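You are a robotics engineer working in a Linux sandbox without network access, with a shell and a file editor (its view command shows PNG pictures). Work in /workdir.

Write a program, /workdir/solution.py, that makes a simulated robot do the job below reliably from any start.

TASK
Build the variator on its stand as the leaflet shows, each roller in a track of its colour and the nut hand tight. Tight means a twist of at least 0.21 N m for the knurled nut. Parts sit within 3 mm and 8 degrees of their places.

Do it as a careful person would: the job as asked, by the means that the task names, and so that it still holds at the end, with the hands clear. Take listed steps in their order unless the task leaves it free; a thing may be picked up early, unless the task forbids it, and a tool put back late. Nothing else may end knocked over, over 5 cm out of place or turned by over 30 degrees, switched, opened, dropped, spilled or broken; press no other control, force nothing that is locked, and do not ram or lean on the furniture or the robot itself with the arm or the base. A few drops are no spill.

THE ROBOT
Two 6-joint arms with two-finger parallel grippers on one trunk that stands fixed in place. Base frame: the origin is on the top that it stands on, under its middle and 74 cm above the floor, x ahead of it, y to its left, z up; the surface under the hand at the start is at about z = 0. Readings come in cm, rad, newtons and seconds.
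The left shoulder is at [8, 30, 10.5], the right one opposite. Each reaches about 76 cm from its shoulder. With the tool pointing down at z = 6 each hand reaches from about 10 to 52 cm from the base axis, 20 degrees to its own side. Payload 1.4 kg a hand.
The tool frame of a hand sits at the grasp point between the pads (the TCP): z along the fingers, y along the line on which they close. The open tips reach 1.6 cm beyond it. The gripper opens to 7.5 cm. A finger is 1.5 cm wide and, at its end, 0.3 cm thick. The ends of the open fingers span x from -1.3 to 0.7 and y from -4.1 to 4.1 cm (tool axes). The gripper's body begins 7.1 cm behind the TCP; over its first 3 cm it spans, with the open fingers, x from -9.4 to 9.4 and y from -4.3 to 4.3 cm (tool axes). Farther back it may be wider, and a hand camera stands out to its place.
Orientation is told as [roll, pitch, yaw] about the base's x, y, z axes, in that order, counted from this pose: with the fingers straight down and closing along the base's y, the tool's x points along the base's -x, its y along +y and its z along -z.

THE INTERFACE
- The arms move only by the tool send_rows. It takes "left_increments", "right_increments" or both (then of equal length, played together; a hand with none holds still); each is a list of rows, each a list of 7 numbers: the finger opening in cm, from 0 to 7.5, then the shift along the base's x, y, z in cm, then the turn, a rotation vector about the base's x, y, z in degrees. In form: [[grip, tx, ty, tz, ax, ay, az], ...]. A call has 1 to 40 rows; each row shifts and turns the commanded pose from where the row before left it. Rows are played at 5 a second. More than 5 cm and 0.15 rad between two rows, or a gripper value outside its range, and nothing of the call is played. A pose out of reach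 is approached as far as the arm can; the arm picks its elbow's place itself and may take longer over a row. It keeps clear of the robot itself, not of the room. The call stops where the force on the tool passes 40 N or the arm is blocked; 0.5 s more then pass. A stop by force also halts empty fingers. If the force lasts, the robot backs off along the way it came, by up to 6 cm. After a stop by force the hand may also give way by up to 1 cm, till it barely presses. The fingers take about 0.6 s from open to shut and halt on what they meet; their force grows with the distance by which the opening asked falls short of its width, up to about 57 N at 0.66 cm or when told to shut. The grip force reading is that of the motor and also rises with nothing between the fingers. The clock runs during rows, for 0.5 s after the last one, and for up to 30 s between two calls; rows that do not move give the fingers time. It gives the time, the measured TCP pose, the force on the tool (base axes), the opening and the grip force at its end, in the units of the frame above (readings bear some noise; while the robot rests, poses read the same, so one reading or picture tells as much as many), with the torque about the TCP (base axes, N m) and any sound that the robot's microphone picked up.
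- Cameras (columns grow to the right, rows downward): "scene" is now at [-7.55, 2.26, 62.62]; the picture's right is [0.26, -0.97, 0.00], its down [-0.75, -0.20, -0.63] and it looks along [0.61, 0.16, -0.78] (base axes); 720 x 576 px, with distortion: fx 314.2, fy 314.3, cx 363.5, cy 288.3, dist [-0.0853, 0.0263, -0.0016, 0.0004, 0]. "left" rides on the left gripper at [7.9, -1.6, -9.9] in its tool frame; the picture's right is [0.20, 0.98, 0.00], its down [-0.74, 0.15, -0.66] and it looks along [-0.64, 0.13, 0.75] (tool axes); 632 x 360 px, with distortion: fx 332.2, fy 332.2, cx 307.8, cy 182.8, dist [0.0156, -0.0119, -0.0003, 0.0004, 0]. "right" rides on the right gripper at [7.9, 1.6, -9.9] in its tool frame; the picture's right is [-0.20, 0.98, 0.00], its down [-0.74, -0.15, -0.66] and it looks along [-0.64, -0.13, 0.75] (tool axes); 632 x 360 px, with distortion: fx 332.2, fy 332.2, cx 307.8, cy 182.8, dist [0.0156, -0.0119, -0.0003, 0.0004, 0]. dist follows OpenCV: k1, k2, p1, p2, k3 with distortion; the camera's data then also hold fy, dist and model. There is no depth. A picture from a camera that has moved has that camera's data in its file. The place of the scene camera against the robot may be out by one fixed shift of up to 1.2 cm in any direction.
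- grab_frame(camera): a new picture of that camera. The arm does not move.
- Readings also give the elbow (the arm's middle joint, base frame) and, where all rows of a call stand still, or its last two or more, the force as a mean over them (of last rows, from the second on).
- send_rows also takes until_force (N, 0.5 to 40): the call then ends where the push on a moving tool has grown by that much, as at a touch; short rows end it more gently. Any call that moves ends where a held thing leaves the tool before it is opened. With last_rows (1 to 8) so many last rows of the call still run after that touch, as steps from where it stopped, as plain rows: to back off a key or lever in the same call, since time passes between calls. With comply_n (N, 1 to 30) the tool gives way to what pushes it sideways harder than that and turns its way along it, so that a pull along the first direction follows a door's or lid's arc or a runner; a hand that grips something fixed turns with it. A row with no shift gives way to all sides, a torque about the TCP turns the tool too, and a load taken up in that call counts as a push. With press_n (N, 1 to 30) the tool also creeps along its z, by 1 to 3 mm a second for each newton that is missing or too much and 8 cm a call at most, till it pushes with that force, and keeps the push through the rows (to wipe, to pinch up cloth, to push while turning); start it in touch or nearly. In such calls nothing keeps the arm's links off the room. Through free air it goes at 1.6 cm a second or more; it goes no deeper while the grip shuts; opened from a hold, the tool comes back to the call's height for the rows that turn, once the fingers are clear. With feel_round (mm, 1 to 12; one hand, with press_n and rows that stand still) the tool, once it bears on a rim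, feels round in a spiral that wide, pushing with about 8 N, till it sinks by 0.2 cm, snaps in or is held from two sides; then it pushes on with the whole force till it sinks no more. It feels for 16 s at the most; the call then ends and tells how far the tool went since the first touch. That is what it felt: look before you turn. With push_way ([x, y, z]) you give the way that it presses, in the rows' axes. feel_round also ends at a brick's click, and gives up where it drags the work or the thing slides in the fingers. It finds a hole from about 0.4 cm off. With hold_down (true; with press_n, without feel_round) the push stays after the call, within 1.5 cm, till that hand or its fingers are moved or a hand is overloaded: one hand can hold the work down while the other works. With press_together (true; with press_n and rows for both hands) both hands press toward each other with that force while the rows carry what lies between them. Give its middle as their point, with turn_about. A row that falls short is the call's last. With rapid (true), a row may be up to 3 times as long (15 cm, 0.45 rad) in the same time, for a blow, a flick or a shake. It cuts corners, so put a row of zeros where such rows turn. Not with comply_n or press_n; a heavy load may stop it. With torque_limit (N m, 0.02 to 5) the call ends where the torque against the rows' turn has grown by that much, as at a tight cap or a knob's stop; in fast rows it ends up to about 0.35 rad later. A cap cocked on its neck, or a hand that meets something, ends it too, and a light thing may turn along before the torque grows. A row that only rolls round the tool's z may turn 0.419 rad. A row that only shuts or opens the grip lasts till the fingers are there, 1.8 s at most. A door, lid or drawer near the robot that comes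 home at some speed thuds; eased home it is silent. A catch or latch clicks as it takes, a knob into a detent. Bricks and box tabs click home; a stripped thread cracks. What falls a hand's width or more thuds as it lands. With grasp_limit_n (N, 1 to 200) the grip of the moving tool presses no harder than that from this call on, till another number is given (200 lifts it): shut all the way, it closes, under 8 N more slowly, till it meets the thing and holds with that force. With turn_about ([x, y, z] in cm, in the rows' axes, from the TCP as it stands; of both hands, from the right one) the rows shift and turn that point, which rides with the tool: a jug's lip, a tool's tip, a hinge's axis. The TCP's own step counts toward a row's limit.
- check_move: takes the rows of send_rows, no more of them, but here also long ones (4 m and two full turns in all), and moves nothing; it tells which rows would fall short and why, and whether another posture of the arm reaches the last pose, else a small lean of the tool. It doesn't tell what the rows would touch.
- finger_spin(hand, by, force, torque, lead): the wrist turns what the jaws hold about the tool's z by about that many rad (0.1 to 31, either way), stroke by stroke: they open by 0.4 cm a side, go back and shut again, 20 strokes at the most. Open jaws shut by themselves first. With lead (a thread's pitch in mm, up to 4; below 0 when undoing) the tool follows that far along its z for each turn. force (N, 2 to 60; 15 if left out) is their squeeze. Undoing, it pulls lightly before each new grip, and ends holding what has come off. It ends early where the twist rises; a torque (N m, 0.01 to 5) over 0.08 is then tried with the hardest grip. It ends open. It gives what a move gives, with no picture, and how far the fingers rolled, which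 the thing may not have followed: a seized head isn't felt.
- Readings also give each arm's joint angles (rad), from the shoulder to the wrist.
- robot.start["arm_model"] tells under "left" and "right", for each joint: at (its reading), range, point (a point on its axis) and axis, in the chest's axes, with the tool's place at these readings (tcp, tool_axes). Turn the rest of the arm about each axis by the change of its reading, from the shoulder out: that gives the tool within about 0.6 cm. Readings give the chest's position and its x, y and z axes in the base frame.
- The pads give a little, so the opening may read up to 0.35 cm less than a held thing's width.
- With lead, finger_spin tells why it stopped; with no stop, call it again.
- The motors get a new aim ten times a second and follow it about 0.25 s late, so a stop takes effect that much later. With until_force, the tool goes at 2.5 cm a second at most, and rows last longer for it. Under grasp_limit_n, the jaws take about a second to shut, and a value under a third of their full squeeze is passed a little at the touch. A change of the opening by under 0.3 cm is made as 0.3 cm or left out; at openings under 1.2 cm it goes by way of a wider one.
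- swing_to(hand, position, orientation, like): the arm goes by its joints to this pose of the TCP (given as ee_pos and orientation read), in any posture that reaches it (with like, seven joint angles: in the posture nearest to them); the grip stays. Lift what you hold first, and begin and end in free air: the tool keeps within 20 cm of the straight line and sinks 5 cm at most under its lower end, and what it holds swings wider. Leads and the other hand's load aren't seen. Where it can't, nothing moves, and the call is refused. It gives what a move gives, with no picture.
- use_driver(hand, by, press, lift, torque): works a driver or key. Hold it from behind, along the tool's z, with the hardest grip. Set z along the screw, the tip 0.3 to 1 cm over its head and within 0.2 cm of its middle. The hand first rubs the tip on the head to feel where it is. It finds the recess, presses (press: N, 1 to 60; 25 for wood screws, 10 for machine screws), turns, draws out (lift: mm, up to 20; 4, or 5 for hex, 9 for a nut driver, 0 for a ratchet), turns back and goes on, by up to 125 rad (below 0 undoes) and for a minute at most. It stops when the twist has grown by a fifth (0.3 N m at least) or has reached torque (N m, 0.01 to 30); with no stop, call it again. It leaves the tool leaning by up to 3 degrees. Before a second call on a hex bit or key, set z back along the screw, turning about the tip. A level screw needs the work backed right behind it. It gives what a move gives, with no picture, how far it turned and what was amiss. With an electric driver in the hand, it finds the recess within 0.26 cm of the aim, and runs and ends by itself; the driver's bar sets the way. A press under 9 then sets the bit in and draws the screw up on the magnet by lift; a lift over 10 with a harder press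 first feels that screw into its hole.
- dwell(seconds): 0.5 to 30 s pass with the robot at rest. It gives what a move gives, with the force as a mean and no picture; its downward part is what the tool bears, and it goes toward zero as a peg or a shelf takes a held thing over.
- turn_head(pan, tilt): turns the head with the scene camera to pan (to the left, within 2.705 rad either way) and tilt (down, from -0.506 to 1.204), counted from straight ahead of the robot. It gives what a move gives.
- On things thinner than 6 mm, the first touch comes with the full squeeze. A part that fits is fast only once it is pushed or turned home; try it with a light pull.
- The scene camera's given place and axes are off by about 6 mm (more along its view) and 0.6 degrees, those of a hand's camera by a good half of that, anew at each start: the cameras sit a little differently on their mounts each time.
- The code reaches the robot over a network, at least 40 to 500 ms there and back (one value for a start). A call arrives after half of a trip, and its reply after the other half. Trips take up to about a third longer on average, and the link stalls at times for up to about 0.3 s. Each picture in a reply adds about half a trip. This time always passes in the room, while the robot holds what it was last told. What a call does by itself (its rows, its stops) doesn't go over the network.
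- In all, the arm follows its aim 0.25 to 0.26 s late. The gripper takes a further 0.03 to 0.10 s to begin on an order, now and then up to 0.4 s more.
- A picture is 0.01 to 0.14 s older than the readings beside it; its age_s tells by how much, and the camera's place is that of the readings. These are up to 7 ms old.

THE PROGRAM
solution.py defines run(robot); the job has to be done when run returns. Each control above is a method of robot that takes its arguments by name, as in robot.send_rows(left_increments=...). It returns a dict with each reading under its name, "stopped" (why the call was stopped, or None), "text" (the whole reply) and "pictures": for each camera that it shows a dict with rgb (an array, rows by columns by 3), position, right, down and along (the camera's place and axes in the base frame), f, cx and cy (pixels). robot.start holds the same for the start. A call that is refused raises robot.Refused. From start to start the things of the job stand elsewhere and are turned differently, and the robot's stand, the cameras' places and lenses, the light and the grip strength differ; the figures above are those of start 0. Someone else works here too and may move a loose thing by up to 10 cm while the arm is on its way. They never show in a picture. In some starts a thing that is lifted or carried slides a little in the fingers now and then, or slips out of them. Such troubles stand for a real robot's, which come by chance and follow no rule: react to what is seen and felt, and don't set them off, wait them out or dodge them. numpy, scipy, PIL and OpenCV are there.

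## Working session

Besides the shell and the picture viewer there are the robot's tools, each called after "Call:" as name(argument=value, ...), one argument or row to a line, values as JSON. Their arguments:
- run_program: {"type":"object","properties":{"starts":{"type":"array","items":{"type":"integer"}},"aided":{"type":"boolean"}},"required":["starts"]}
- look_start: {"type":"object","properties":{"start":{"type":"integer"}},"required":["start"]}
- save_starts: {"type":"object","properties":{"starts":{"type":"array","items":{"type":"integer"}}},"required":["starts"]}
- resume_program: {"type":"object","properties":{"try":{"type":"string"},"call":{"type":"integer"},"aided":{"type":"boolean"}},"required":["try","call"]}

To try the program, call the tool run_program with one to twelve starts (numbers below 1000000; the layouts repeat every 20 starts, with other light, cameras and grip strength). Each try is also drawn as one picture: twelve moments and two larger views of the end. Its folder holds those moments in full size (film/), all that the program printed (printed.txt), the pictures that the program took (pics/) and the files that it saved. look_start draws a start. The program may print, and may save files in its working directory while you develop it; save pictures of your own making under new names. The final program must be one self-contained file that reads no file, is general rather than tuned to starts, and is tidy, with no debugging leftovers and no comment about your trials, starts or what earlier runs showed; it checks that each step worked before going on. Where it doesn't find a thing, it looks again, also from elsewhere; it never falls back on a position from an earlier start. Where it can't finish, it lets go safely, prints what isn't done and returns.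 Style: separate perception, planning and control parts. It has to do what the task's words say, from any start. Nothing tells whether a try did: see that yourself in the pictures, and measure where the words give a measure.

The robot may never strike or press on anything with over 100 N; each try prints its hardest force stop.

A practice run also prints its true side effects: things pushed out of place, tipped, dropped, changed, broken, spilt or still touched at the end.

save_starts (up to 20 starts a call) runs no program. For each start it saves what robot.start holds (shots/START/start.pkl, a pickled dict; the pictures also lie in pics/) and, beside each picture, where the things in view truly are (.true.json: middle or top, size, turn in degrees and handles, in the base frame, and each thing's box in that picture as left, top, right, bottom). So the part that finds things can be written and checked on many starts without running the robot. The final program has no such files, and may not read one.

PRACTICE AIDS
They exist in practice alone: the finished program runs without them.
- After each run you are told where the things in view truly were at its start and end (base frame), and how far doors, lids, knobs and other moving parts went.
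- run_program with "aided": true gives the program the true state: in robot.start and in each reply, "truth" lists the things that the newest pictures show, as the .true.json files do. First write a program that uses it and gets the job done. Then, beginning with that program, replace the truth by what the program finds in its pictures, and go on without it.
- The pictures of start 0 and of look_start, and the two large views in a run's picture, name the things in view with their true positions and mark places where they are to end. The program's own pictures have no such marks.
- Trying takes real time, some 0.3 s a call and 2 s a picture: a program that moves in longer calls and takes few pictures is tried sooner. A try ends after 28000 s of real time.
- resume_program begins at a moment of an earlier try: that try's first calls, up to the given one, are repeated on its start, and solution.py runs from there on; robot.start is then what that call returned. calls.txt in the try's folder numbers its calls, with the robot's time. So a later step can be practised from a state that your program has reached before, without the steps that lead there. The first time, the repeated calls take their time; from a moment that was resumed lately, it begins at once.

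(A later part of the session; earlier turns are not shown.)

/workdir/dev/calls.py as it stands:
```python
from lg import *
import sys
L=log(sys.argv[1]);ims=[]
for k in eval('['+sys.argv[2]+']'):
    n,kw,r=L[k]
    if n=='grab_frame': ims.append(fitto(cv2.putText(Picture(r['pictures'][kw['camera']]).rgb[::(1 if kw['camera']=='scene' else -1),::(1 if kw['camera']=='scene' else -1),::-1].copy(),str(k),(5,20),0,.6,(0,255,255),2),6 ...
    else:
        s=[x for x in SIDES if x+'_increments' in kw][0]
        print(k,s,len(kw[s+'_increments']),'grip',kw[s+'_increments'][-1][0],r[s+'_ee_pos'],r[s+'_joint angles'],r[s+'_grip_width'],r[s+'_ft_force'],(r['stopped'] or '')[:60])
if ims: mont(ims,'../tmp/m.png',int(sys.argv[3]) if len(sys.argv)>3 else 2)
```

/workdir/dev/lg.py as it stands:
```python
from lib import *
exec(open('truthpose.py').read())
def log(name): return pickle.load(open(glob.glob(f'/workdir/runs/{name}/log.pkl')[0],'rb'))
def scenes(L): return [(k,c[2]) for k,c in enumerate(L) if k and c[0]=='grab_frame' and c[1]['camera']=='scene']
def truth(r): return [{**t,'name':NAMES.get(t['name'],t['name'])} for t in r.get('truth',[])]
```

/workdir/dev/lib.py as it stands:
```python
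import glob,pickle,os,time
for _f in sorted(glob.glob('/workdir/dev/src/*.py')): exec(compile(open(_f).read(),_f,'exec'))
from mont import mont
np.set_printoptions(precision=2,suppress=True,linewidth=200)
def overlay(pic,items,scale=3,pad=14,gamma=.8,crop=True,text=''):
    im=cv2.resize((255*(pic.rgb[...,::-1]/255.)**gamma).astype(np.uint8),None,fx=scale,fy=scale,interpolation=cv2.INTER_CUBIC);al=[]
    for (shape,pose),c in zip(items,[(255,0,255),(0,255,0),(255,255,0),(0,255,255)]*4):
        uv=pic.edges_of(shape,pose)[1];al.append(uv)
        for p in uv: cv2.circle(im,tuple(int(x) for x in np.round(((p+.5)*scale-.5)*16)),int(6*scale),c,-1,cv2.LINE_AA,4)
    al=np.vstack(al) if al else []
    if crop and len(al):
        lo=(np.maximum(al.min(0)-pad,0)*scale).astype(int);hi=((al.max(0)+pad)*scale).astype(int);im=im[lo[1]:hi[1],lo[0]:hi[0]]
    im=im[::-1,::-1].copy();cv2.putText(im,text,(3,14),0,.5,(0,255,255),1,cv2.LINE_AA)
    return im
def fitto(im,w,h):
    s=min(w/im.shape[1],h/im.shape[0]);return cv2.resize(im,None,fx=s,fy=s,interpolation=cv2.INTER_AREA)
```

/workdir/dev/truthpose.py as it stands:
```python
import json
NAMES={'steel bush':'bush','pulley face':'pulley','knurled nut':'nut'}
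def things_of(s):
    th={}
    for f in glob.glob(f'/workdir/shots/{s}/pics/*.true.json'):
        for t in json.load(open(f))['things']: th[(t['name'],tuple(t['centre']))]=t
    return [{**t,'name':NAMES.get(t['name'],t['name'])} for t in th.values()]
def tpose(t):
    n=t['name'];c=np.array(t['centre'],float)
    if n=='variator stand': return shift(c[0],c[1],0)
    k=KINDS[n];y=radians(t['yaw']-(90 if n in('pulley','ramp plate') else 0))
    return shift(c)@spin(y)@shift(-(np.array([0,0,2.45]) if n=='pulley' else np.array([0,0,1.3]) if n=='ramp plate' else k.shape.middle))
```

Call:
run_program(
  starts=[117,111,137,106,107,108,109,110,112,113,114,115],
  aided=true,
)

```text
start 117: the program ran to its end; ended at 1434 s after 589 calls; force stops 0; side effects: none; picture: runs/023_start117/film.png
truly, at the start (base frame, cm): variator stand middle [26.3, 7.1, 4.6], turned -91.0 degrees; steel bush middle [25.3, 24.0, 2.9], turned 99.0 degrees; pulley face middle [41.9, 27.7, 3.9], turned -88.0 degrees; ramp plate middle [23.6, 40.7, 2.2], turned -171.0 degrees; red roller middle [45.5, -9.0, 1.9], turned 0.0 degrees; blue roller middle [38.5, -9.0, 1.9], turned 0.0 degrees; red roller middle [45.5, -16.0, 1.9], turned 0.0 degrees; blue roller middle [38.5, -16.0, 1.9], turned 0.0 degrees; red roller middle [45.5, -23.0, 1.9], turned 0.0 degrees; blue roller middle [38.5, -23.0, 1.9], turned 0.0 degrees; slide piece middle [41.5, -27.3, 1.7], turned 25.0 degrees; slide piece middle [31.5, -30.3, 1.7], turned 9.0 degrees; slide piece middle [21.8, -19.6, 1.7], turned 14.0 degrees; knurled nut middle [21.3, -28.1, 1.7], turned 144.0 degrees; pulley parts board middle [35.2, 32.0, 1.8], turned -88.0 degrees; roller parts board middle [36.0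, -17.5, 0.8], turned -90.0 degrees
truly, at the end (base frame, cm): variator stand middle [26.3, 7.1, 4.6], turned -91.0 degrees; pulley face middle [26.3, 7.2, 5.5], turned -150.0 degrees; ramp plate middle [26.3, 7.2, 7.0], turned 90.0 degrees; slide piece middle [30.5, 7.2, 7.4], turned 0.0 degrees; slide piece middle [24.3, 10.8, 7.4], turned 120.0 degrees; slide piece middle [24.2, 3.6, 7.4], turned -120.0 degrees; knurled nut middle [26.3, 7.1, 9.0], turned -26.0 degrees; pulley parts board middle [35.2, 32.0, 1.8], turned -88.0 degrees; roller parts board middle [36.0, -17.5, 0.8], turned -90.0 degrees
The variator is built.
real 2473 cpu 209 calls 590

start 111: the program ran to its end; ended at 1475 s after 581 calls; force stops 0; side effects: none; picture: runs/023_start111/film.png
truly, at the start (base frame, cm): variator stand middle [21.8, -9.0, 4.6], turned -87.0 degrees; steel bush middle [16.5, 12.5, 2.9], turned 139.0 degrees; pulley face middle [38.0, -2.4, 2.5], turned -177.0 degrees; ramp plate middle [17.6, 24.6, 2.2], turned -83.0 degrees; red roller middle [40.5, -24.0, 1.9], turned 0.0 degrees; blue roller middle [33.5, -24.0, 1.9], turned 0.0 degrees; red roller middle [40.5, -31.0, 1.9], turned 0.0 degrees; blue roller middle [33.5, -31.0, 1.9], turned 0.0 degrees; red roller middle [40.5, -38.0, 1.9], turned 0.0 degrees; blue roller middle [33.5, -38.0, 1.9], turned 0.0 degrees; slide piece middle [38.4, -33.9, 1.7], turned -112.0 degrees; slide piece middle [19.7, -28.4, 1.7], turned -73.0 degrees; slide piece middle [26.1, -32.4, 1.7], turned -70.0 degrees; roller parts board middle [31.0, -32.5, 0.8], turned -90.0 degrees; pulley parts board middle [29.3, 16.3, 1.8], turned -89.0 degrees; variator leaflet middle [57.8, -11.1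, 13.3], turned -90.0 degrees
truly, at the end (base frame, cm): variator stand middle [21.8, -9.0, 4.6], turned -87.0 degrees; pulley face middle [21.8, -9.0, 5.5], turned -160.0 degrees; ramp plate middle [21.8, -8.9, 7.0], turned -41.0 degrees; red roller middle [19.1, -10.0, 5.2], turned 20.0 degrees; red roller middle [22.3, -6.1, 5.2], turned 80.0 degrees; slide piece middle [19.2, -12.1, 7.4], turned -130.0 degrees; slide piece middle [20.4, -5.1, 7.4], turned 110.0 degrees; slide piece middle [25.9, -9.7, 7.4], turned -10.0 degrees; knurled nut middle [21.8, -9.0, 9.0], turned 122.0 degrees; variator leaflet middle [57.8, -11.1, 13.3], turned -90.0 degrees; roller parts board middle [31.0, -32.5, 0.8], turned -90.0 degrees; new brake pad middle [25.0, 43.5, 4.4], turned -90.0 degrees; pulley parts board middle [29.3, 16.3, 1.8], turned -89.0 degrees
Again: the left arm fell short.
Again: the slide piece is not where it was.
The variator is built.
real 2868 cpu 326 calls 582

start 137: the program ran to its end; ended at 1407 s after 610 calls; force stops 0; side effects: none; picture: runs/023_start137/film.png
truly, at the start (base frame, cm): variator stand middle [26.3, 7.1, 4.6], turned -91.0 degrees; steel bush middle [25.3, 24.0, 2.9], turned 99.0 degrees; pulley face middle [41.9, 27.7, 3.9], turned -88.0 degrees; ramp plate middle [23.6, 40.7, 2.2], turned -171.0 degrees; red roller middle [45.5, -9.0, 1.9], turned 0.0 degrees; blue roller middle [38.5, -9.0, 1.9], turned 0.0 degrees; red roller middle [45.5, -16.0, 1.9], turned 0.0 degrees; blue roller middle [38.5, -16.0, 1.9], turned 0.0 degrees; red roller middle [45.5, -23.0, 1.9], turned 0.0 degrees; blue roller middle [38.5, -23.0, 1.9], turned 0.0 degrees; slide piece middle [41.5, -27.3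, 1.7], turned 25.0 degrees; slide piece middle [31.5, -30.3, 1.7], turned 9.0 degrees; slide piece middle [21.8, -19.6, 1.7], turned 14.0 degrees; knurled nut middle [21.3, -28.1, 1.7], turned 144.0 degrees; pulley parts board middle [35.2, 32.0, 1.8], turned -88.0 degrees; roller parts board middle [36.0, -17.5, 0.8], turned -90.0 degrees
truly, at the end (base frame, cm): variator stand middle [26.3, 7.1, 4.6], turned -91.0 degrees; pulley face middle [26.3, 7.1, 5.5], turned -152.0 degrees; ramp plate middle [26.3, 7.1, 7.0], turned 87.0 degrees; slide piece middle [30.5, 6.9, 7.4], turned -3.0 degrees; slide piece middle [24.4, 10.8, 7.4], turned 118.0 degrees; slide piece middle [24.1, 3.7, 7.4], turned -124.0 degrees; knurled nut middle [26.3, 7.1, 9.0], turned -171.0 degrees; pulley parts board middle [35.2, 32.0, 1.8], turned -88.0 degrees; roller parts board middle [36.0, -17.5, 0.8], turned -90.0 degrees
Again: the left arm stopped: stopped in row 5 (left hand): the held thing left the tool; the commanded pose is now the measured one.
The variator is built.
real 2582 cpu 216 calls 611

start 106: the program ran to its end; ended at 1560 s after 638 calls; force stops 0; side effects: none; picture: runs/023_start106/film.png
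truly, at the start (base frame, cm): variator stand middle [28.5, 7.0, 4.6], turned -90.0 degrees; steel bush middle [22.3, 25.9, 2.9], turned -123.0 degrees; pulley face middle [39.1, 22.3, 3.5], turned -82.0 degrees; ramp plate middle [20.1, 36.9, 2.0], turned -102.0 degrees; red roller middle [45.5, -9.0, 1.9], turned 0.0 degrees; blue roller middle [38.5, -9.0, 1.9], turned 0.0 degrees; red roller middle [45.5, -16.0, 1.9], turned 0.0 degrees; blue roller middle [38.5, -16.0, 1.9], turned 0.0 degrees; red roller middle [45.5, -23.0, 1.9], turned 0.0 degrees; blue roller middle [38.5, -23.0, 1.9], turned 0.0 degrees; slide piece middle [39.1, -27.1, 1.7], turned -11.0 degrees; slide piece middle [30.3, -34.5, 0.8], turned -136.0 degrees; slide piece middle [18.5, -24.8, 0.6], turned -173.0 degrees; knurled nut middle [23.6, -18.9, 1.7], turned -57.0 degrees; pulley parts board middle [36.0, 31.5, 1.8], turned -90.0 degrees; roller parts board middle [36.0, -17.5, 0.8], turned -90.0 degrees
truly, at the end (base frame, cm): variator stand middle [28.5, 7.0, 4.6], turned -90.0 degrees; pulley face middle [28.4, 7.0, 5.5], turned -94.0 degrees; ramp plate middle [28.4, 7.0, 7.0], turned 145.0 degrees; slide piece middle [30.8, 10.4, 7.4], turned 55.0 degrees; slide piece middle [30.2, 3.3, 7.4], turned -65.0 degrees; slide piece middle [24.3, 7.3, 7.4], turned 176.0 degrees; knurled nut middle [28.5, 7.0, 9.0], turned -29.0 degrees; pulley parts board middle [36.0, 31.5, 1.8], turned -90.0 degrees; variator leaflet middle [62.2, 7.1, 13.3], turned -89.0 degrees; roller parts board middle [36.0, -17.5, 0.8], turned -90.0 degrees
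Again: the blue roller is not where it was.
Again: the blue roller is not where it was.
Again: no hand can take the blue roller as it lies.
The variator is built.
real 2772 cpu 268 calls 639

start 107: the program ran to its end; ended at 1446 s after 574 calls; force stops 0; side effects: none; picture: runs/023_start107/film.png
truly, at the start (base frame, cm): variator stand middle [31.0, 7.0, 4.6], turned -97.0 degrees; steel bush middle [24.3, 24.8, 2.9], turned -105.0 degrees; pulley face middle [42.2, 27.7, 3.9], turned -89.0 degrees; ramp plate middle [20.9, 33.3, 2.2], turned -168.0 degrees; red roller middle [45.5, -9.0, 1.9], turned 0.0 degrees; blue roller middle [38.5, -9.0, 1.9], turned 0.0 degrees; red roller middle [45.5, -16.0, 1.9], turned 0.0 degrees; blue roller middle [38.5, -16.0, 1.9], turned 0.0 degrees; red roller middle [45.5, -23.0, 1.9], turned 0.0 degrees; blue roller middle [38.5, -23.0, 1.9], turned 0.0 degrees; slide piece middle [33.3, -30.7, 1.7], turned -15.0 degrees; slide piece middle [24.4, -11.9, 1.7], turned -89.0 degrees; slide piece middle [28.8, -22.9, 1.7], turned 178.0 degrees; knurled nut middle [22.4, -18.1, 1.7], turned -147.0 degrees; pulley parts board middle [35.6, 32.0, 1.8], turned -89.0 degrees; roller parts board middle [36.0, -17.5, 0.8], turned -90.0 degrees
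truly, at the end (base frame, cm): variator stand middle [31.0, 7.0, 4.6], turned -97.0 degrees; pulley face middle [30.9, 7.0, 5.5], turned -157.0 degrees; ramp plate middle [31.0, 6.9, 7.0], turned -158.0 degrees; slide piece middle [35.1, 6.4, 7.4], turned -7.0 degrees; slide piece middle [29.4, 10.8, 7.4], turned 112.0 degrees; slide piece middle [28.4, 3.7, 7.4], turned -128.0 degrees; knurled nut middle [31.0, 7.0, 9.0], turned -31.0 degrees; pulley parts board middle [35.6, 32.0, 1.8], turned -89.0 degrees; roller parts board middle [36.0, -17.5, 0.8], turned -90.0 degrees
The variator is built.
real 2524 cpu 199 calls 575

start 108: the program ran to its end; ended at 2129 s after 762 calls; force stops 0; side effects: none; picture: runs/023_start108/film.png
truly, at the start (base frame, cm): variator stand middle [27.4, -4.3, 4.6], turned -91.0 degrees; steel bush middle [22.1, 14.7, 2.9], turned 8.0 degrees; pulley face middle [44.1, -5.8, 2.5], turned -179.0 degrees; ramp plate middle [21.5, 32.9, 2.0], turned -69.0 degrees; red roller middle [45.5, -19.0, 1.9], turned 0.0 degrees; blue roller middle [38.5, -19.0, 1.9], turned 0.0 degrees; red roller middle [45.5, -26.0, 1.9], turned 0.0 degrees; blue roller middle [38.5, -26.0, 1.9], turned 0.0 degrees; red roller middle [45.5, -33.0, 1.9], turned 0.0 degrees; blue roller middle [38.5, -33.0, 1.9], turned 0.0 degrees; slide piece middle [22.1, -16.0, 1.7], turned 25.0 degrees; slide piece middle [21.3, -20.5, 1.7], turned -177.0 degrees; knurled nut middle [19.8, -27.3, 1.3], turned -42.0 degrees; roller parts board middle [36.0, -27.5, 0.8], turned -90.0 degrees; pulley parts board middle [36.0, 21.5, 1.8], turned -90.0 degrees; pad holder middle [27.5, 51.0, 1.4], turned -90.0 degrees
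truly, at the end (base frame, cm): variator stand middle [27.4, -4.3, 4.6], turned -91.0 degrees; pulley face middle [27.4, -4.3, 5.5], turned -160.0 degrees; ramp plate middle [27.4, -4.2, 7.0], turned -40.0 degrees; slide piece middle [26.0, -0.4, 7.4], turned 109.0 degrees; slide piece middle [24.7, -7.4, 7.4], turned -130.0 degrees; slide piece middle [31.5, -5.0, 7.4], turned -10.0 degrees; knurled nut middle [13.7, -23.0, 0.8], turned 26.0 degrees; roller parts board middle [36.1, -26.5, 0.8], turned -91.0 degrees; pulley parts board middle [36.0, 21.5, 1.8], turned -90.0 degrees
Again: the slide piece is not where it was.
Again: the right arm fell short.
Again: the right arm fell short.
Again: the right arm fell short.
Again: the right arm stopped: stopped in row 5 (right hand): the held thing left the tool; the commanded pose is now the measured one.
Again: the fingers missed the nut.
Again: no hand can take the nut as it lies.
Again: no hand can take the nut as it lies.
Again: the fingers missed the nut.
Again: no hand can take the nut as it lies.
Not done: the nut could not be fitted. Still to be fitted: 1 x nut.
real 3509 cpu 612 calls 763

start 109: the program ran to its end; ended at 1515 s after 606 calls; force stops 0; side effects: none; picture: runs/023_start109/film.png
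truly, at the start (base frame, cm): variator stand middle [30.0, 11.7, 4.6], turned 93.0 degrees; steel bush middle [23.7, 30.4, 2.9], turned 41.0 degrees; pulley face middle [40.5, 31.7, 3.9], turned -88.0 degrees; ramp plate middle [27.4, 50.9, 2.0], turned -122.0 degrees; red roller middle [45.5, -4.0, 1.9], turned 0.0 degrees; blue roller middle [38.5, -4.0, 1.9], turned 0.0 degrees; red roller middle [45.5, -11.0, 1.9], turned 0.0 degrees; blue roller middle [38.5, -11.0, 1.9], turned 0.0 degrees; red roller middle [45.5, -18.0, 1.9], turned 0.0 degrees; blue roller middle [38.5, -18.0, 1.9], turned 0.0 degrees; slide piece middle [38.5, -23.6, 1.7], turned 147.0 degrees; slide piece middle [29.4, -6.7, 1.7], turned -153.0 degrees; slide piece middle [25.2, -12.9, 1.7], turned 92.0 degrees; knurled nut middle [25.3, -18.7, 1.7], turned 178.0 degrees; pulley parts board middle [33.8, 35.9, 1.8], turned -88.0 degrees; roller parts board middle [36.0, -12.5, 0.8], turned -90.0 degrees
truly, at the end (base frame, cm): variator stand middle [30.0, 11.7, 4.6], turned 93.0 degrees; pulley face middle [30.0, 11.8, 5.5], turned -150.0 degrees; ramp plate middle [29.9, 11.7, 7.0], turned 89.0 degrees; slide piece middle [27.9, 8.2, 7.4], turned -120.0 degrees; slide piece middle [28.0, 15.4, 7.4], turned 120.0 degrees; slide piece middle [34.1, 11.7, 7.4], turned 0.0 degrees; knurled nut middle [30.0, 11.7, 9.0], turned -78.0 degrees; pulley parts board middle [33.8, 35.9, 1.8], turned -88.0 degrees; variator leaflet middle [62.4, 11.0, 13.3], turned -91.0 degrees; roller parts board middle [36.0, -12.5, 0.8], turned -90.0 degrees
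The variator is built.
real 2623 cpu 198 calls 607

start 110: the program ran to its end; ended at 1388 s after 632 calls; force stops 0; side effects: none; picture: runs/023_start110/film.png
truly, at the start (base frame, cm): variator stand middle [33.6, 7.0, 4.6], turned -94.0 degrees; steel bush middle [26.4, 24.7, 2.9], turned -104.0 degrees; pulley face middle [41.7, 27.8, 3.9], turned -89.0 degrees; ramp plate middle [24.0, 34.2, 2.2], turned -157.0 degrees; red roller middle [45.0, -10.8, 1.9], turned 1.0 degrees; blue roller middle [38.0, -11.0, 1.9], turned 1.0 degrees; red roller middle [45.2, -17.8, 1.9], turned 1.0 degrees; blue roller middle [38.2, -18.0, 1.9], turned 1.0 degrees; red roller middle [45.3, -24.8, 1.9], turned 1.0 degrees; blue roller middle [38.3, -25.0, 1.9], turned 1.0 degrees; slide piece middle [50.5, -28.5, 1.7], turned -100.0 degrees; slide piece middle [30.9, -12.4, 1.7], turned 5.0 degrees; slide piece middle [31.7, -25.0, 1.7], turned -171.0 degrees; knurled nut middle [24.8, -27.6, 1.7], turned -47.0 degrees; pulley parts board middle [35.1, 32.2, 1.8], turned -89.0 degrees; roller parts board middle [35.6, -19.5, 0.8], turned -89.0 degrees
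truly, at the end (base frame, cm): variator stand middle [33.6, 7.0, 4.6], turned -94.0 degrees; pulley face middle [33.6, 7.1, 5.5], turned -158.0 degrees; ramp plate middle [33.5, 7.0, 7.0], turned 82.0 degrees; slide piece middle [31.0, 3.8, 7.4], turned -128.0 degrees; slide piece middle [37.7, 6.5, 7.4], turned -8.0 degrees; slide piece middle [32.0, 10.9, 7.4], turned 112.0 degrees; knurled nut middle [33.6, 7.0, 9.0], turned 101.0 degrees; pulley parts board middle [35.1, 32.2, 1.8], turned -89.0 degrees; variator leaflet middle [63.4, 12.2, 13.3], turned -90.0 degrees; roller parts board middle [35.6, -19.5, 0.8], turned -89.0 degrees
The variator is built.
real 2474 cpu 201 calls 633

start 112: the program ran to its end; ended at 1529 s after 607 calls; force stops 0; side effects: none; picture: runs/023_start112/film.png
truly, at the start (base frame, cm): variator stand middle [26.7, 7.1, 4.6], turned -96.0 degrees; steel bush middle [25.3, 27.8, 2.9], turned -171.0 degrees; pulley face middle [41.1, 28.7, 3.9], turned -88.0 degrees; ramp plate middle [20.6, 44.1, 1.9], turned 4.0 degrees; red roller middle [45.5, -9.0, 1.9], turned 0.0 degrees; blue roller middle [38.5, -9.0, 1.9], turned 0.0 degrees; red roller middle [45.5, -16.0, 1.9], turned 0.0 degrees; blue roller middle [38.5, -16.0, 1.9], turned 0.0 degrees; red roller middle [45.5, -23.0, 1.9], turned 0.0 degrees; blue roller middle [38.5, -23.0, 1.9], turned 0.0 degrees; slide piece middle [35.2, -33.0, 0.6], turned 11.0 degrees; slide piece middle [25.5, -9.1, 1.7], turned -115.0 degrees; slide piece middle [24.1, -23.9, 1.7], turned 96.0 degrees; knurled nut middle [25.7, -17.0, 1.7], turned 104.0 degrees; pulley parts board middle [34.4, 32.9, 1.8], turned -88.0 degrees; roller parts board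 middle [36.0, -17.5, 0.8], turned -90.0 degrees
truly, at the end (base frame, cm): variator stand middle [26.7, 7.1, 4.6], turned -96.0 degrees; pulley face middle [26.7, 7.1, 5.5], turned -152.0 degrees; ramp plate middle [26.7, 7.1, 7.0], turned -153.0 degrees; slide piece middle [24.8, 10.8, 7.4], turned 117.0 degrees; slide piece middle [30.8, 6.9, 7.4], turned -2.0 degrees; slide piece middle [24.5, 3.7, 7.4], turned -122.0 degrees; knurled nut middle [26.7, 7.1, 9.0], turned 179.0 degrees; pulley parts board middle [34.4, 32.9, 1.8], turned -88.0 degrees; roller parts board middle [36.0, -17.5, 0.8], turned -90.0 degrees
The variator is built.
real 2758 cpu 272 calls 608

start 113: the program ran to its end; ended at 1315 s after 575 calls; force stops 0; side effects: none; picture: runs/023_start113/film.png
truly, at the start (base frame, cm): variator stand middle [30.1, -2.9, 4.6], turned -91.0 degrees; steel bush middle [23.1, 17.3, 2.9], turned -73.0 degrees; pulley face middle [42.1, 17.5, 3.9], turned -89.0 degrees; ramp plate middle [31.8, 33.8, 2.2], turned 37.0 degrees; red roller middle [45.5, -19.0, 1.9], turned 0.0 degrees; blue roller middle [38.5, -19.0, 1.9], turned 0.0 degrees; red roller middle [45.5, -26.0, 1.9], turned 0.0 degrees; blue roller middle [38.5, -26.0, 1.9], turned 0.0 degrees; red roller middle [45.5, -33.0, 1.9], turned 0.0 degrees; blue roller middle [38.5, -33.0, 1.9], turned 0.0 degrees; slide piece middle [30.6, -14.4, 1.7], turned 149.0 degrees; slide piece middle [25.9, -18.7, 1.7], turned 123.0 degrees; slide piece middle [24.6, -30.1, 1.7], turned 39.0 degrees; knurled nut middle [31.6, -33.6, 1.7], turned 92.0 degrees; roller parts board middle [36.0, -27.5, 0.8], turned -90.0 degrees; pulley parts board middle [35.5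, 21.8, 1.8], turned -89.0 degrees
truly, at the end (base frame, cm): variator stand middle [30.1, -2.9, 4.6], turned -91.0 degrees; pulley face middle [30.1, -2.9, 5.5], turned -164.0 degrees; ramp plate middle [30.2, -2.9, 7.0], turned -45.0 degrees; slide piece middle [27.2, -5.9, 7.4], turned -134.0 degrees; slide piece middle [29.0, 1.0, 7.4], turned 106.0 degrees; slide piece middle [34.1, -4.0, 7.4], turned -14.0 degrees; knurled nut middle [30.1, -2.9, 9.0], turned -174.0 degrees; pulley parts board middle [35.5, 21.8, 1.8], turned -89.0 degrees; roller parts board middle [36.0, -27.5, 0.8], turned -90.0 degrees; new brake pad middle [30.0, 48.5, 4.4], turned -90.0 degrees
Again: the red roller is not where it was.
The variator is built.
real 2257 cpu 208 calls 576

start 114: the program ran to its end; ended at 1331 s after 550 calls; force stops 0; side effects: none; picture: runs/023_start114/film.png
truly, at the start (base frame, cm): variator stand middle [29.4, -3.8, 4.6], turned 96.0 degrees; steel bush middle [21.7, 17.2, 2.9], turned 17.0 degrees; pulley face middle [37.2, 18.2, 3.5], turned -167.0 degrees; ramp plate middle [27.3, 36.6, 2.0], turned 153.0 degrees; red roller middle [45.5, -19.0, 1.9], turned 0.0 degrees; blue roller middle [38.5, -19.0, 1.9], turned 0.0 degrees; red roller middle [45.5, -26.0, 1.9], turned 0.0 degrees; blue roller middle [38.5, -26.0, 1.9], turned 0.0 degrees; red roller middle [45.5, -33.0, 1.9], turned 0.0 degrees; blue roller middle [38.5, -33.0, 1.9], turned 0.0 degrees; slide piece middle [31.7, -21.0, 1.7], turned -63.0 degrees; slide piece middle [21.7, -18.6, 1.7], turned 92.0 degrees; slide piece middle [23.5, -30.1, 1.7], turned 164.0 degrees; knurled nut middle [28.0, -35.7, 1.7], turned -59.0 degrees;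 roller parts board middle [36.0, -27.5, 0.8], turned -90.0 degrees; pulley parts board middle [36.0, 21.5, 1.8], turned -90.0 degrees
truly, at the end (base frame, cm): variator stand middle [29.4, -3.8, 4.6], turned 95.0 degrees; pulley face middle [29.3, -3.8, 5.5], turned 135.0 degrees; ramp plate middle [29.4, -3.7, 7.0], turned 14.0 degrees; blue roller middle [26.6, -4.4, 5.2], turned 14.0 degrees; slide piece middle [25.4, -2.6, 7.4], turned 165.0 degrees; slide piece middle [32.3, -0.9, 7.4], turned 45.0 degrees; slide piece middle [30.4, -7.8, 7.4], turned -76.0 degrees; knurled nut middle [29.4, -3.8, 9.0], turned 87.0 degrees; pulley parts board middle [36.0, 21.5, 1.8], turned -90.0 degrees; roller parts board middle [36.0, -27.5, 0.8], turned -90.0 degrees; new brake pad middle [30.0, 48.5, 4.4], turned -90.0 degrees
The variator is built.
real 2203 cpu 196 calls 551

start 115: the program ran to its end; ended at 1664 s after 623 calls; force stops 0; side effects: none; picture: runs/023_start115/film.png
truly, at the start (base frame, cm): variator stand middle [27.5, 2.8, 4.6], turned -92.0 degrees; steel bush middle [21.8, 23.0, 2.9], turned -39.0 degrees; pulley face middle [43.8, 10.4, 2.9], turned 85.0 degrees; ramp plate middle [21.4, 34.5, 2.2], turned -108.0 degrees; red roller middle [44.7, -18.0, 1.9], turned -8.0 degrees; blue roller middle [37.8, -16.9, 1.9], turned -8.0 degrees; red roller middle [43.7, -24.9, 1.9], turned -8.0 degrees; blue roller middle [36.8, -23.9, 1.9], turned -8.0 degrees; red roller middle [42.7, -31.8, 1.9], turned -8.0 degrees; blue roller middle [35.8, -30.8, 1.9], turned -8.0 degrees; slide piece middle [19.2, -7.3, 1.0], turned -133.0 degrees; slide piece middle [20.3, -17.3, 1.7], turned -85.0 degrees; slide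 piece middle [22.5, -23.6, 1.7], turned -83.0 degrees; knurled nut middle [17.6, -22.4, 1.0], turned 49.0 degrees; pulley parts board middle [36.0, 26.5, 1.8], turned -90.0 degrees; roller parts board middle [34.1, -25.0, 0.8], turned -98.0 degrees
truly, at the end (base frame, cm): variator stand middle [27.5, 2.8, 4.6], turned -92.0 degrees; pulley face middle [27.5, 2.8, 5.5], turned 88.0 degrees; ramp plate middle [27.4, 2.8, 7.0], turned 88.0 degrees; slide piece middle [25.5, 6.4, 7.4], turned 119.0 degrees; slide piece middle [25.3, -0.8, 7.4], turned -121.0 degrees; slide piece middle [31.6, 2.6, 7.4], turned -3.0 degrees; knurled nut middle [17.6, -22.4, 1.0], turned 49.0 degrees; roller parts board middle [34.1, -25.0, 0.8], turned -98.0 degrees; pulley parts board middle [36.0, 26.5, 1.8], turned -90.0 degrees
Again: the ramp plate is not seen in its seat.
Again: the right arm fell short.
Again: the right arm fell short.
Again: the right arm fell short.
Again: the right arm fell short.
Again: the right arm fell short.
Again: the right arm fell short.
Again: the right arm fell short.
Again: the right arm fell short.
Again: the right arm fell short.
Again: the right arm fell short.
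Not done: the nut could not be fitted. Still to be fitted: 1 x nut.
While withdrawing: the right arm fell short.
While withdrawing: the right arm fell short.
While withdrawing: the right arm fell short.
real 2622 cpu 338 calls 624
```

```bash
cd /workdir/dev; for r in 115 108; do echo == $r; awk '/first nut/{f=1} f' ../runs/023_start$r/notes.txt | grep -E "twice|plan|hover|SHORT|SETBACK|at grip|shut" | sed -E 's/ +/ /g; s/right hand out of reach, approached as far as the arm can//; s/; the commanded.*//' | cut -c1-215 | head -$([ $r = 115 ] && echo 12 || echo 48); done; sed -n 45,114p src/f_armmodel.py
```

```text
== 115
[486] twice nut 0.68 [ 18.59 -22.29 1.3 ] 15.52 8.15 #133 col 1.00
[486] plan nut right 10 3.68 lean [ 3.43 14.77] [28.71 2.82 8.27] [ 0.85 -0.67 2.66 1.1 1.56 -1.87 0.99 0.39 1.42 1.12 1.42 -0.58]
[487] SHORT [ 0.81 -0.64 2.4 1.33 1.55 -1.91] [": row 22 (row 22: the arm would meet the robot's body; short by 1.6 cm and 0.0 rad)"]
[487] SETBACK the right arm fell short
[494] twice nut 0.21 [28.75 2.88 7.22] 44.06 -6.79 #135 col 0.50
[501] twice nut 0.68 [ 18.59 -22.31 1.33] 16.42 9.12 #140 col 1.00
[501] plan nut right 10 4.3 lean [8.79 7.88] [28.73 2.83 8.25] [ 1.08 -0.71 2.7 1.07 1.7 -1.66 1.02 0.5 1.26 1.27 1.49 -0.56]
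[502] SHORT [ 1. -0.67 2.41 1.31 1.7 -1.75] [": row 22 (row 22: the arm would meet the robot's body; short by 0.4 cm and 0.0 rad)"]
[502] SETBACK the right arm fell short
[509] twice nut 0.24 [28.97 2.75 7.03] 13.5 -0.37 #142 col 0.82
[511] twice nut 0.29 [28.95 2.72 7.06] 41.92 -6.86 #144 col 1.00
[518] twice nut 0.68 [ 18.59 -22.31 1.36] 20.5 -3.86 #148 col 1.00
== 108
[423] twice nut 0.63 [ 19.57 -27.76 1.47] 39.3 2.16 #135 col 1.00
[423] plan nut right 10 23.75 lean [27.2 15.3] [27.38 -4.62 8.3 ] [ 0.73 -1.42 2.89 1.23 1.76 -1.98 0.87 0.16 1.71 1.05 1.41 -0.65]
[424] SHORT [ 0.83 -1.09 2.39 1.37 1.93 -1.49] [": row 18 (row 18: the arm would meet the robot's body; short by 0.2 cm and 0.087 rad)"]
[424] SETBACK the right arm fell short
[434] twice nut 0.63 [ 19.6 -27.77 1.48] 40.34 1.75 #141 col 1.00
[434] plan nut right 10 23.92 lean [28.12 14.96] [27.4 -4.54 8.23] [ 0.85 -1.42 2.89 1.23 1.83 -1.88 0.88 0.17 1.7 1.06 1.41 -0.65]
[435] SHORT [ 0.7 -1.12 2.41 1.31 1.88 -1.58] [": row 16 (row 16: the arm would meet the robot's body; short by 0.3 cm and 0.087 rad)"]
[435] SETBACK the right arm fell short
[445] twice nut 0.63 [ 19.61 -27.77 1.44] 41.25 -0.68 #147 col 1.00
[480] plan nut right 10 24.35 lean [29.14 14.93] [27.42 -4.54 8.25] [ 0.97 -1.41 2.9 1.24 1.9 -1.73 0.88 0.17 1.7 1.06 1.41 -0.65]
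[482] SHORT [ 0.67 -1.24 2.5 1.13 1.86 -1.9 ] [": row 30 (row 30: the arm would meet the robot's body; short by 0.6 cm and 0.052 rad)"]
[482] SETBACK the right arm fell short
[492] twice nut 0.62 [ 19.61 -27.77 1.44] 39.07 0.76 #170 col 1.00
[527] plan nut right None 3.33 lean [18. 33.] [ 15.37 -18. 0.36] [0.12 0.08 2.26 1.12 1.55 0.12 0.51 0.29 2.19 1.19 1.31 0.46]
[530] hover 0.57 [-0.14 0.05 0.07 -0.01 -0.12 -0.06] #188 col 1.00
[532] at grip [-0.03 -0.01 0.04 -0.04 -0.03 -0.14]
[533] shut 3.04 [-0.02 -0.01 0.02 -0.04 -0.03 -0.03]
[551] twice nut 0.57 [ 15.7 -17.8 1.02] 5.61 -0.09 #195 col 1.00
[551] plan nut right 11 1.67 lean [12.51 7.98] [27.41 -4.57 8.24] [ 1. -0.49 2.58 0.89 1.43 -1.07 0.92 0.26 1.58 1.17 1.49 -0.62]
[553] hover 0.57 [-0.02 0.06 -0.13 -1.73 1.07 0.42] #196 col 1.00
[555] at grip [-0. 0.05 -0. 0.04 0.22 -0.39]
[556] shut 3.07 [-0.02 -0. -0.04 -0.01 0.31 -0.26]
[559] SETBACK the right arm stopped: stopped in row 5 (right hand): the held thing left the tool
[572] twice nut 0.58 [ 12.74 -22.51 0.97] 24.42 -9.29 #203 col 1.00
[572] plan nut right None 5.64 lean [30.21 28. ] [ 27.03 -18.02 0.67] [1.13 0.11 2.33 1.17 1.82 0.44 0.2 0.44 1.88 1.21 1.27 0.67]
[574] hover 0.54 [-0.24 0.02 0.03 -0.11 -0.44 0.1 ] #204 col 1.00
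[578] at grip [-0.15 0.09 0.38 0.3 0.67 0.02]
[579] shut 0.0 [-0.26 -0.68 0.96 -2.41 1.27 0.46]
[579] SETBACK the fingers missed the nut
[592] twice nut 0.57 [ 13.62 -23.42 0.89] 15.93 -11.97 #210 col 1.00
[592] SETBACK no hand can take the nut as it lies
[602] twice nut 0.57 [ 13.61 -23.42 0.9 ] 15.32 -15.72 #216 col 1.00
[606] twice nut 0.59 [ 13.64 -23.36 1.16] 18.01 -5.71 #218 col 1.00
[610] twice nut 0.58 [ 13.62 -23.25 0.67] 11.53 -1.38 #221 col 1.00
[643] SETBACK no hand can take the nut as it lies
[651] twice nut 0.29 [27.35 -4.44 7.28] 13.35 1.11 #242 col 1.00
[655] twice nut 0.57 [ 13.61 -23.42 0.92] 19.37 -2.55 #245 col 1.00
[659] twice nut 0.6 [ 13.63 -23.38 1.14] 17.01 -5.42 #247 col 1.00
[663] twice nut 0.59 [ 13.62 -23.24 0.71] 13.33 -10.24 #250 col 1.00
[696] plan nut right None 9.97 lean [39.21 20.5 ] [ 27.03 -17.98 0.67] [-0.19 0.11 2.51 1.08 1.16 0.24 0.54 0.49 1.73 1.28 1.58 0.03]
[700] hover 0.48 [-0.09 -0.01 0.06 -0.69 0.52 1.67] #268 col 1.00
[704] at grip [-0.31 -0.28 1.07 -1.13 1.35 0.19]
[705] shut 0.0 [-1.12 -0.45 1.06 -1.8 3.75 0.4 ]
[705] SETBACK the fingers missed the nut
[716] twice nut 0.31 [27.47 -4.32 6.89] 13.71 -2.76 #272 col 0.82
[720] twice nut 0.57 [ 13.5 -23.38 0.87] 15.89 -11.63 #275 col 1.00
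[724] twice nut 0.6 [ 13.5 -23.38 1.11] 17.12 -3.74 #277 col 1.00
[728] twice nut 0.59 [ 13.52 -23.21 0.64] 13.29 -10.53 #280 col 1.00
            points.append(total[:, :3, :3] @ point + total[:, :3, 3])
            link = np.tile(np.eye(4), (len(joints), 1, 1))
            link[:, :3, :3] = Rotation.from_rotvec(angle[:, None] * axis).as_matrix()
            link[:, :3, 3] = point - link[:, :3, :3] @ point
            total = total @ link
        return total @ self.home, np.stack(axes, 1), np.stack(points, 1)

    def read_poses(self, joints):
        return self._chain(np.atleast_2d(joints))[0]

    def true_poses(self, joints):
        joints, errors = np.atleast_2d(joints), self.errors
        poses, axes, points = self._chain(joints)
        weight = poses[:, :3, 3] - 12 * poses[:, :3, 2]
        load = (np.cross(weight[:, None] - points, -UP) * axes).sum(-1) / 30
        base = moved(np.eye(4), np.r_[errors[12:17], 0], self.base)
        return base @ self._chain(joints + errors[:6] + errors[6:12] * load)[0] @ moved(np.eye(4), errors[17:])

    def room(self, joints, margin=0.3):
        """How far (rad) each posture is within the arm's limits; ROOM with the hand `margin` off robot and wall."""
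        poses, _, points = self._chain(joints)
        balls = self.balls[:, :3] @ poses[:, :3, :3].transpose(0, 2, 1) + poses[:, None, :3, 3]
        rods = (self.base, self.base + 11 * UP, 5.6), (points[:, 1:2], points[:, 2:3], 4.9), (*HEAD_POST, 4.0)
        off_robot = [off_segment(balls, start, end) - radius - self.balls[:, 3] for start, end, radius in rods]
        off_wall = np.c_[points[:, 3:, 1] - WRIST, poses[:, 1, :3] @ PALM.T + poses[:, 1, 3:]] - self.wall
        gaps = np.hstack([*off_robot, off_wall])
        return np.column_stack([joints - self.limits[:, 0], self.limits[:, 1] - joints, ROOM + (gaps - margin) / 30,
                                *(norm(joints - barred, axis=1) - 0.08 for barred in self.barred)]).min(1)

    def solve(self, goals, guess=None, poses_of=None, margin=0.3):
        """Joint readings for these true poses, and the room that each has; it is -1 where there are none."""
        goals, poses_of = np.reshape(goals, (-1, 4, 4)), poses_of or self.true_poses
        joints = self._guess(goals) if guess is None else np.tile(guess, (len(goals), 1))
        todo = np.arange(len(goals))
        for _ in range(16):
            poses = poses_of(joints[todo])
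            rotation = Rotation.from_matrix(goals[todo, :3, :3] @ poses[:, :3, :3].transpose(0, 2, 1))
            miss = np.c_[goals[todo, :3, 3] - poses[:, :3, 3], rotation.as_rotvec()]
            off = norm(miss, axis=1) > 3e-4
            todo, miss = todo[off], miss[off]
            if not len(todo):
                break
            poses, axes, points = self._chain(joints[todo])
            rows = np.concatenate([np.cross(axes, poses[:, None, :3, 3] - points), axes], -1)
            step = np.linalg.solve(rows @ rows.transpose(0, 2, 1) + 1e-6 * np.eye(6), rows @ miss[..., None])[..., 0]
            joints[todo] += step / np.maximum(1, np.abs(step).max(1, keepdims=True) / 0.5)
        room = self.room(joints, margin)
        room[todo] = -1
        return joints, room

    def _guess(self, goals):
        wrists = goals[:, :3, 3] - 16.6 * goals[:, :3, 2] - 4.4 * goals[:, :3, 0] - self.base
        joints = np.tile([0, 0.2, 1.8, 1.2, pi / 2, 0], (len(goals), 1))
        joints[:, 0] = heading(wrists.T) * np.sign(self.axes[0, 2])
        change = self.read_poses(joints)[:, :3, :3].transpose(0, 2, 1) @ goals[:, :3, :3]
        roll = np.arctan2(change[:, 1, 0] - change[:, 0, 1], change[:, 0, 0] + change[:, 1, 1])
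        joints[:, 5] = roll * np.sign(self.axes[5] @ self.home[:3, 2])
        return joints

    def calibrate(self, joints, seen, stand):
        """Fits the errors so that the stand, seen at these poses in the tool frame, is upright at `stand`.

        Returns how far each view still disagrees, as a multiple of its usual scatter.
        """
        def misses(scaled):
            self.errors = self.USUAL + scaled * self.DOUBT
            stands = self.true_poses(joints) @ seen
            return np.c_[((stands @ np.r_[STAND.middle, 1])[:, :3] - apply(stand, STAND.middle)) / 0.06,
                         stands[:, :2, 2] / radians(0.25)]
        scaled = (self.errors - self.USUAL) / self.DOUBT
```

```bash
cd /workdir/dev; awk '/first nut/{f=1} f' ../runs/023_start115/notes.txt | grep -E "plan|SHORT" | sed -E 's/ +/ /g; s/right hand out of reach, approached as far as the arm can//; s/; the commanded.*//' | cut -c1-235 | tail -n +5; python calls.py 023_start115 "486,487,488,620,621,622,623" | cut -c1-200; cp ../tmp/m.png ../tmp/m1.png; python calls.py 023_start108 "423,574,592,700"; cat x_self.py | head -60; cd ..; grep -h SHORT runs/0[12]*/notes.txt | wc -l
```

```text
[557] plan nut right 9 8.02 lean [12.57 7.84] [28.76 2.85 8.27] [ 1.19 -0.73 2.73 1.11 1.79 -1.84 1.02 0.5 1.26 1.27 1.49 -0.56]
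[560] SHORT [ 1.09 -0.67 2.41 1.35 1.79 -1.95] [": row 4 (row 4: the arm would meet the robot's body; short by 1.0 cm and 0.0 rad)"]
[611] plan nut right 9 6.69 lean [ 6.78 14.78] [28.81 2.91 8.29] [ 1.02 -0.65 2.67 1.13 1.69 -1.99 0.98 0.39 1.41 1.13 1.42 -0.58]
[614] SHORT [ 0.98 -0.67 2.42 1.32 1.7 -2.02] [": row 3 (row 3: the arm would meet the robot's body; short by 0.4 cm and 0.017 rad)"]
[615] SHORT [ 0.98 -0.67 2.42 1.32 1.7 -2.02] [": row 1 (row 1: the arm would meet the robot's body; short by 0.8 cm and 0.07 rad)"]
[616] SHORT [ 0.98 -0.67 2.42 1.32 1.7 -2.02] [": row 1 (row 1: the arm would meet the robot's body; short by 0.7 cm and 0.07 rad)"]
[617] SHORT [ 0.98 -0.67 2.42 1.32 1.7 -2.02] [": row 1 (row 1: the arm would meet the robot's body; short by 0.8 cm and 0.07 rad)"]
[618] SHORT [ 0.98 -0.67 2.42 1.32 1.7 -2.02] [": row 1 (row 1: the arm would meet the robot's body; short by 0.7 cm and 0.07 rad)"]
[619] SHORT [ 0.98 -0.67 2.42 1.32 1.7 -2.02] [": row 1 (row 1: the arm would meet the robot's body; short by 0.7 cm and 0.07 rad)"]
[620] SHORT [ 0.98 -0.67 2.42 1.32 1.7 -2.02] [": row 1 (row 1: the arm would meet the robot's body; short by 0.8 cm and 0.07 rad)"]
[621] SHORT [ 0.98 -0.67 2.42 1.32 1.7 -2.02] [": row 1 (row 1: the arm would meet the robot's body; short by 0.7 cm and 0.07 rad)"]
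[622] SHORT [ 0.98 -0.67 2.42 1.32 1.7 -2.02] [": row 1 (row 1: the arm would meet the robot's body; short by 0.8 cm and 0.07 rad)"]
[623] SHORT [ 0.98 -0.67 2.42 1.32 1.7 -2.02] [": row 1 (row 1: the arm would meet the robot's body; short by 0.8 cm and 0.07 rad)"]
487 right 25 grip 4.6 [18.41, -22.42, 9.01] [0.815, -0.641, 0.0, 2.398, 1.335, 1.552, -1.906] 4.56 [0.2, -0.3, 0.3] 
488 right 40 grip 4.6 [41.47, -29.96, 41.76] [0.0, -0.602, 0.0, 2.112, -0.202, 1.569, 0.003] 4.56 [-0.5, 1.0, -0.1] 
620 right 40 grip 4.6 [18.98, -21.5, 9.51] [0.981, -0.674, 0.0, 2.423, 1.321, 1.7, -2.019] 4.56 [0.3, 1.2, -0.1] 
621 right 40 grip 4.6 [18.98, -21.51, 9.51] [0.981, -0.674, 0.0, 2.423, 1.321, 1.7, -2.019] 4.56 [-0.5, 0.0, 0.1] 
622 right 40 grip 4.6 [18.98, -21.51, 9.5] [0.981, -0.674, 0.0, 2.423, 1.321, 1.7, -2.019] 4.56 [-0.7, 0.0, 0.7] 
623 right 40 grip 4.6 [18.98, -21.51, 9.5] [0.981, -0.674, 0.0, 2.423, 1.321, 1.7, -2.019] 4.56 [-0.9, -0.1, -0.2] 
def _run(self):
    cell=self.cell;rng=np.random.default_rng(0);out=[]
    for arm in cell.arms.values(): cell.park(arm)
    arm=cell.arms['left'];m=arm.model
    cell.go(arm,holding(np.array([34,22,14.]),-0.2,0.2))
    C=m.read_poses(arm.command)[0]
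    def rows(poses,w):
        return [[w,*s[:3].tolist(),*np.degrees(s[3:]).tolist()] for s in (step_between(a,b) for a,b in zip([C]+poses,poses))]
    for i in range(520):
        z=rng.choice([rng.uniform(.3,4),rng.uniform(4,16)]);lean=radians(rng.uniform(-33,40));yaw=rng.uniform(-1.9,1.9);w=float(rng.choice([2.9,4.5,7.5]))
        if i<340:
            az=rng.uniform(-1.3,.7);tips=[np.r_[m.base[:2]+r*np.array([np.cos(az),np.sin(az)]),z] for r in np.linspace(30,7,36)]
        elif i<440:
            y=rng.uniform(-12,14);tips=[np.array([x,y,z]) for x in np.linspace(26,2,36)]
        else:
            x=rng.uniform(8,26);tips=[np.array([x,y,z]) for y in np.linspace(-5,-26,36)]
        poses=[holding(t,heading(t-m.base)+yaw,lean) for t in tips]
        J,room=m.solve(poses,None,m.read_poses)
        ok=np.flatnonzero(room>0.03)
        if len(ok)<6: continue
        ok=np.split(ok,np.flatnonzero(np.diff(ok)>1)+1)[0];poses=[poses[k] for k in ok];J=J[ok]
        lead=list(m.read_poses(arm.command+(J[0]-arm.command)*np.array([.25,.5,.75])[:,None]))
        try: r=cell.robot.check_move(left_increments=rows(lead+poses,w))
        except cell.robot.Refused as e: out.append((i,J,w,'REFUSED '+str(e)));continue
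        out.append((i,J,w,r['text']))
    pickle.dump(out,open('self.pkl','wb'));print(len(out),out[0][3][:600],out[1][3][:600])
Job.run=_run
24
```

View /workdir/tmp/m.png

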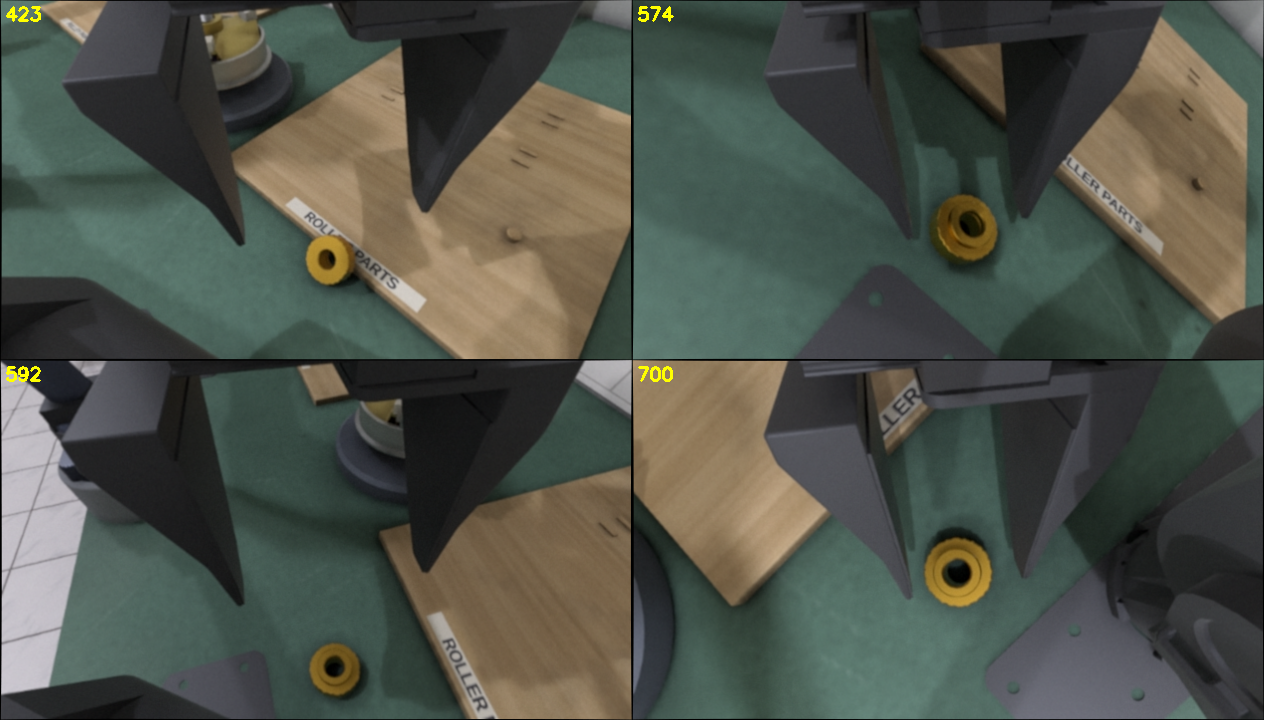

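```bash
cd /workdir/dev; python - <<'E'
exec(open('lg.py').read())
L=log('023_start108')
for k in (423,551,572,574,592,700): print(k,[(t['centre'],t['tilt']) for t in truth(L[k][2]) if 'nut' in t['name']])
E
cd ..; grep -H SHORT runs/0[12]*/notes.txt | sed -E 's/ +/ /g; s/(left|right) hand out of reach, approached as far as the arm can/\1/; s/notes.txt//; s/runs.//' | cut -c1-170 | head -16; ls runs/*/self.pkl; grep -l "self.pkl" dev/*.py
```

```text
423 [([19.8, -27.3, 1.3], 43)]
551 [([15.8, -17.5, 0.8], 0)]
572 [([12.9, -22.2, 0.8], 180)]
574 [([12.9, -22.2, 0.8], 180)]
592 [([13.8, -23.0, 0.8], 180)]
700 [([13.8, -23.0, 0.8], 180)]
019_start48/:[437] SHORT [ 0.79 -1.13 2.4 1.37 1.92 -1.44] ["right: row 15 (row 15: the arm would meet the robot's body; short by 0.2 cm and 0.07 rad)"]
019_start48/:[446] SHORT [ 0.62 -1.11 2.43 1.31 1.84 -1.53] ["right: row 15 (row 15: the arm would meet the robot's body; short by 0.3 cm and 0.105 rad)"]
021_start88/:[444] SHORT [ 0.69 -1.1 2.42 1.32 1.86 -1.49] ["right: row 14 (row 14: the arm would meet the robot's body; short by 0.3 cm and 0.087 rad)"]
021_start88/:[455] SHORT [ 0.61 -1.11 2.43 1.3 1.8 -1.59] ["right: row 15 (row 15: the arm would meet the robot's body; short by 0.4 cm and 0.105 rad)"]
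022_start106/:[492] SHORT [0.69 0.14 1.66 1.25 1.56 1.34] ["left: row 1 (row 1: the arm can't take that pose from this posture; short by 0.0 cm and 0.087 rad)"]
022_start111/:[322] SHORT [ 0.62 -0.63 2.39 1.37 1.42 -1.9 ] ["left: row 38 (row 38: the arm would meet the robot's body; short by 0.9 cm and 0.0 rad)"]
022_start71/:[329] SHORT [ 0.33 -0.62 2.38 1.39 1.68 1.99] ["left: row 19 (row 19: the arm would meet the robot's body; short by 1.0 cm and 0.0 rad)"]
023_start108/:[424] SHORT [ 0.83 -1.09 2.39 1.37 1.93 -1.49] ["right: row 18 (row 18: the arm would meet the robot's body; short by 0.2 cm and 0.087 rad)"]
023_start108/:[435] SHORT [ 0.7 -1.12 2.41 1.31 1.88 -1.58] ["right: row 16 (row 16: the arm would meet the robot's body; short by 0.3 cm and 0.087 rad)"]
023_start108/:[482] SHORT [ 0.67 -1.24 2.5 1.13 1.86 -1.9 ] ["right: row 30 (row 30: the arm would meet the robot's body; short by 0.6 cm and 0.052 rad)"]
023_start111/:[302] SHORT [ 0.62 -0.63 2.39 1.37 1.42 -1.9 ] ["left: row 37 (row 37: the arm would meet the robot's body; short by 0.5 cm and 0.0 rad)"]
023_start115/:[487] SHORT [ 0.81 -0.64 2.4 1.33 1.55 -1.91] ["right: row 22 (row 22: the arm would meet the robot's body; short by 1.6 cm and 0.0 rad)"]
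023_start115/:[502] SHORT [ 1. -0.67 2.41 1.31 1.7 -1.75] ["right: row 22 (row 22: the arm would meet the robot's body; short by 0.4 cm and 0.0 rad)"]
023_start115/:[560] SHORT [ 1.09 -0.67 2.41 1.35 1.79 -1.95] ["right: row 4 (row 4: the arm would meet the robot's body; short by 1.0 cm and 0.0 rad)"]
023_start115/:[614] SHORT [ 0.98 -0.67 2.42 1.32 1.7 -2.02] ["right: row 3 (row 3: the arm would meet the robot's body; short by 0.4 cm and 0.017 rad)"]
023_start115/:[615] SHORT [ 0.98 -0.67 2.42 1.32 1.7 -2.02] ["right: row 1 (row 1: the arm would meet the robot's body; short by 0.8 cm and 0.07 rad)"]
runs/016_start13/self.pkl
dev/u6.py
dev/x_self.py
```

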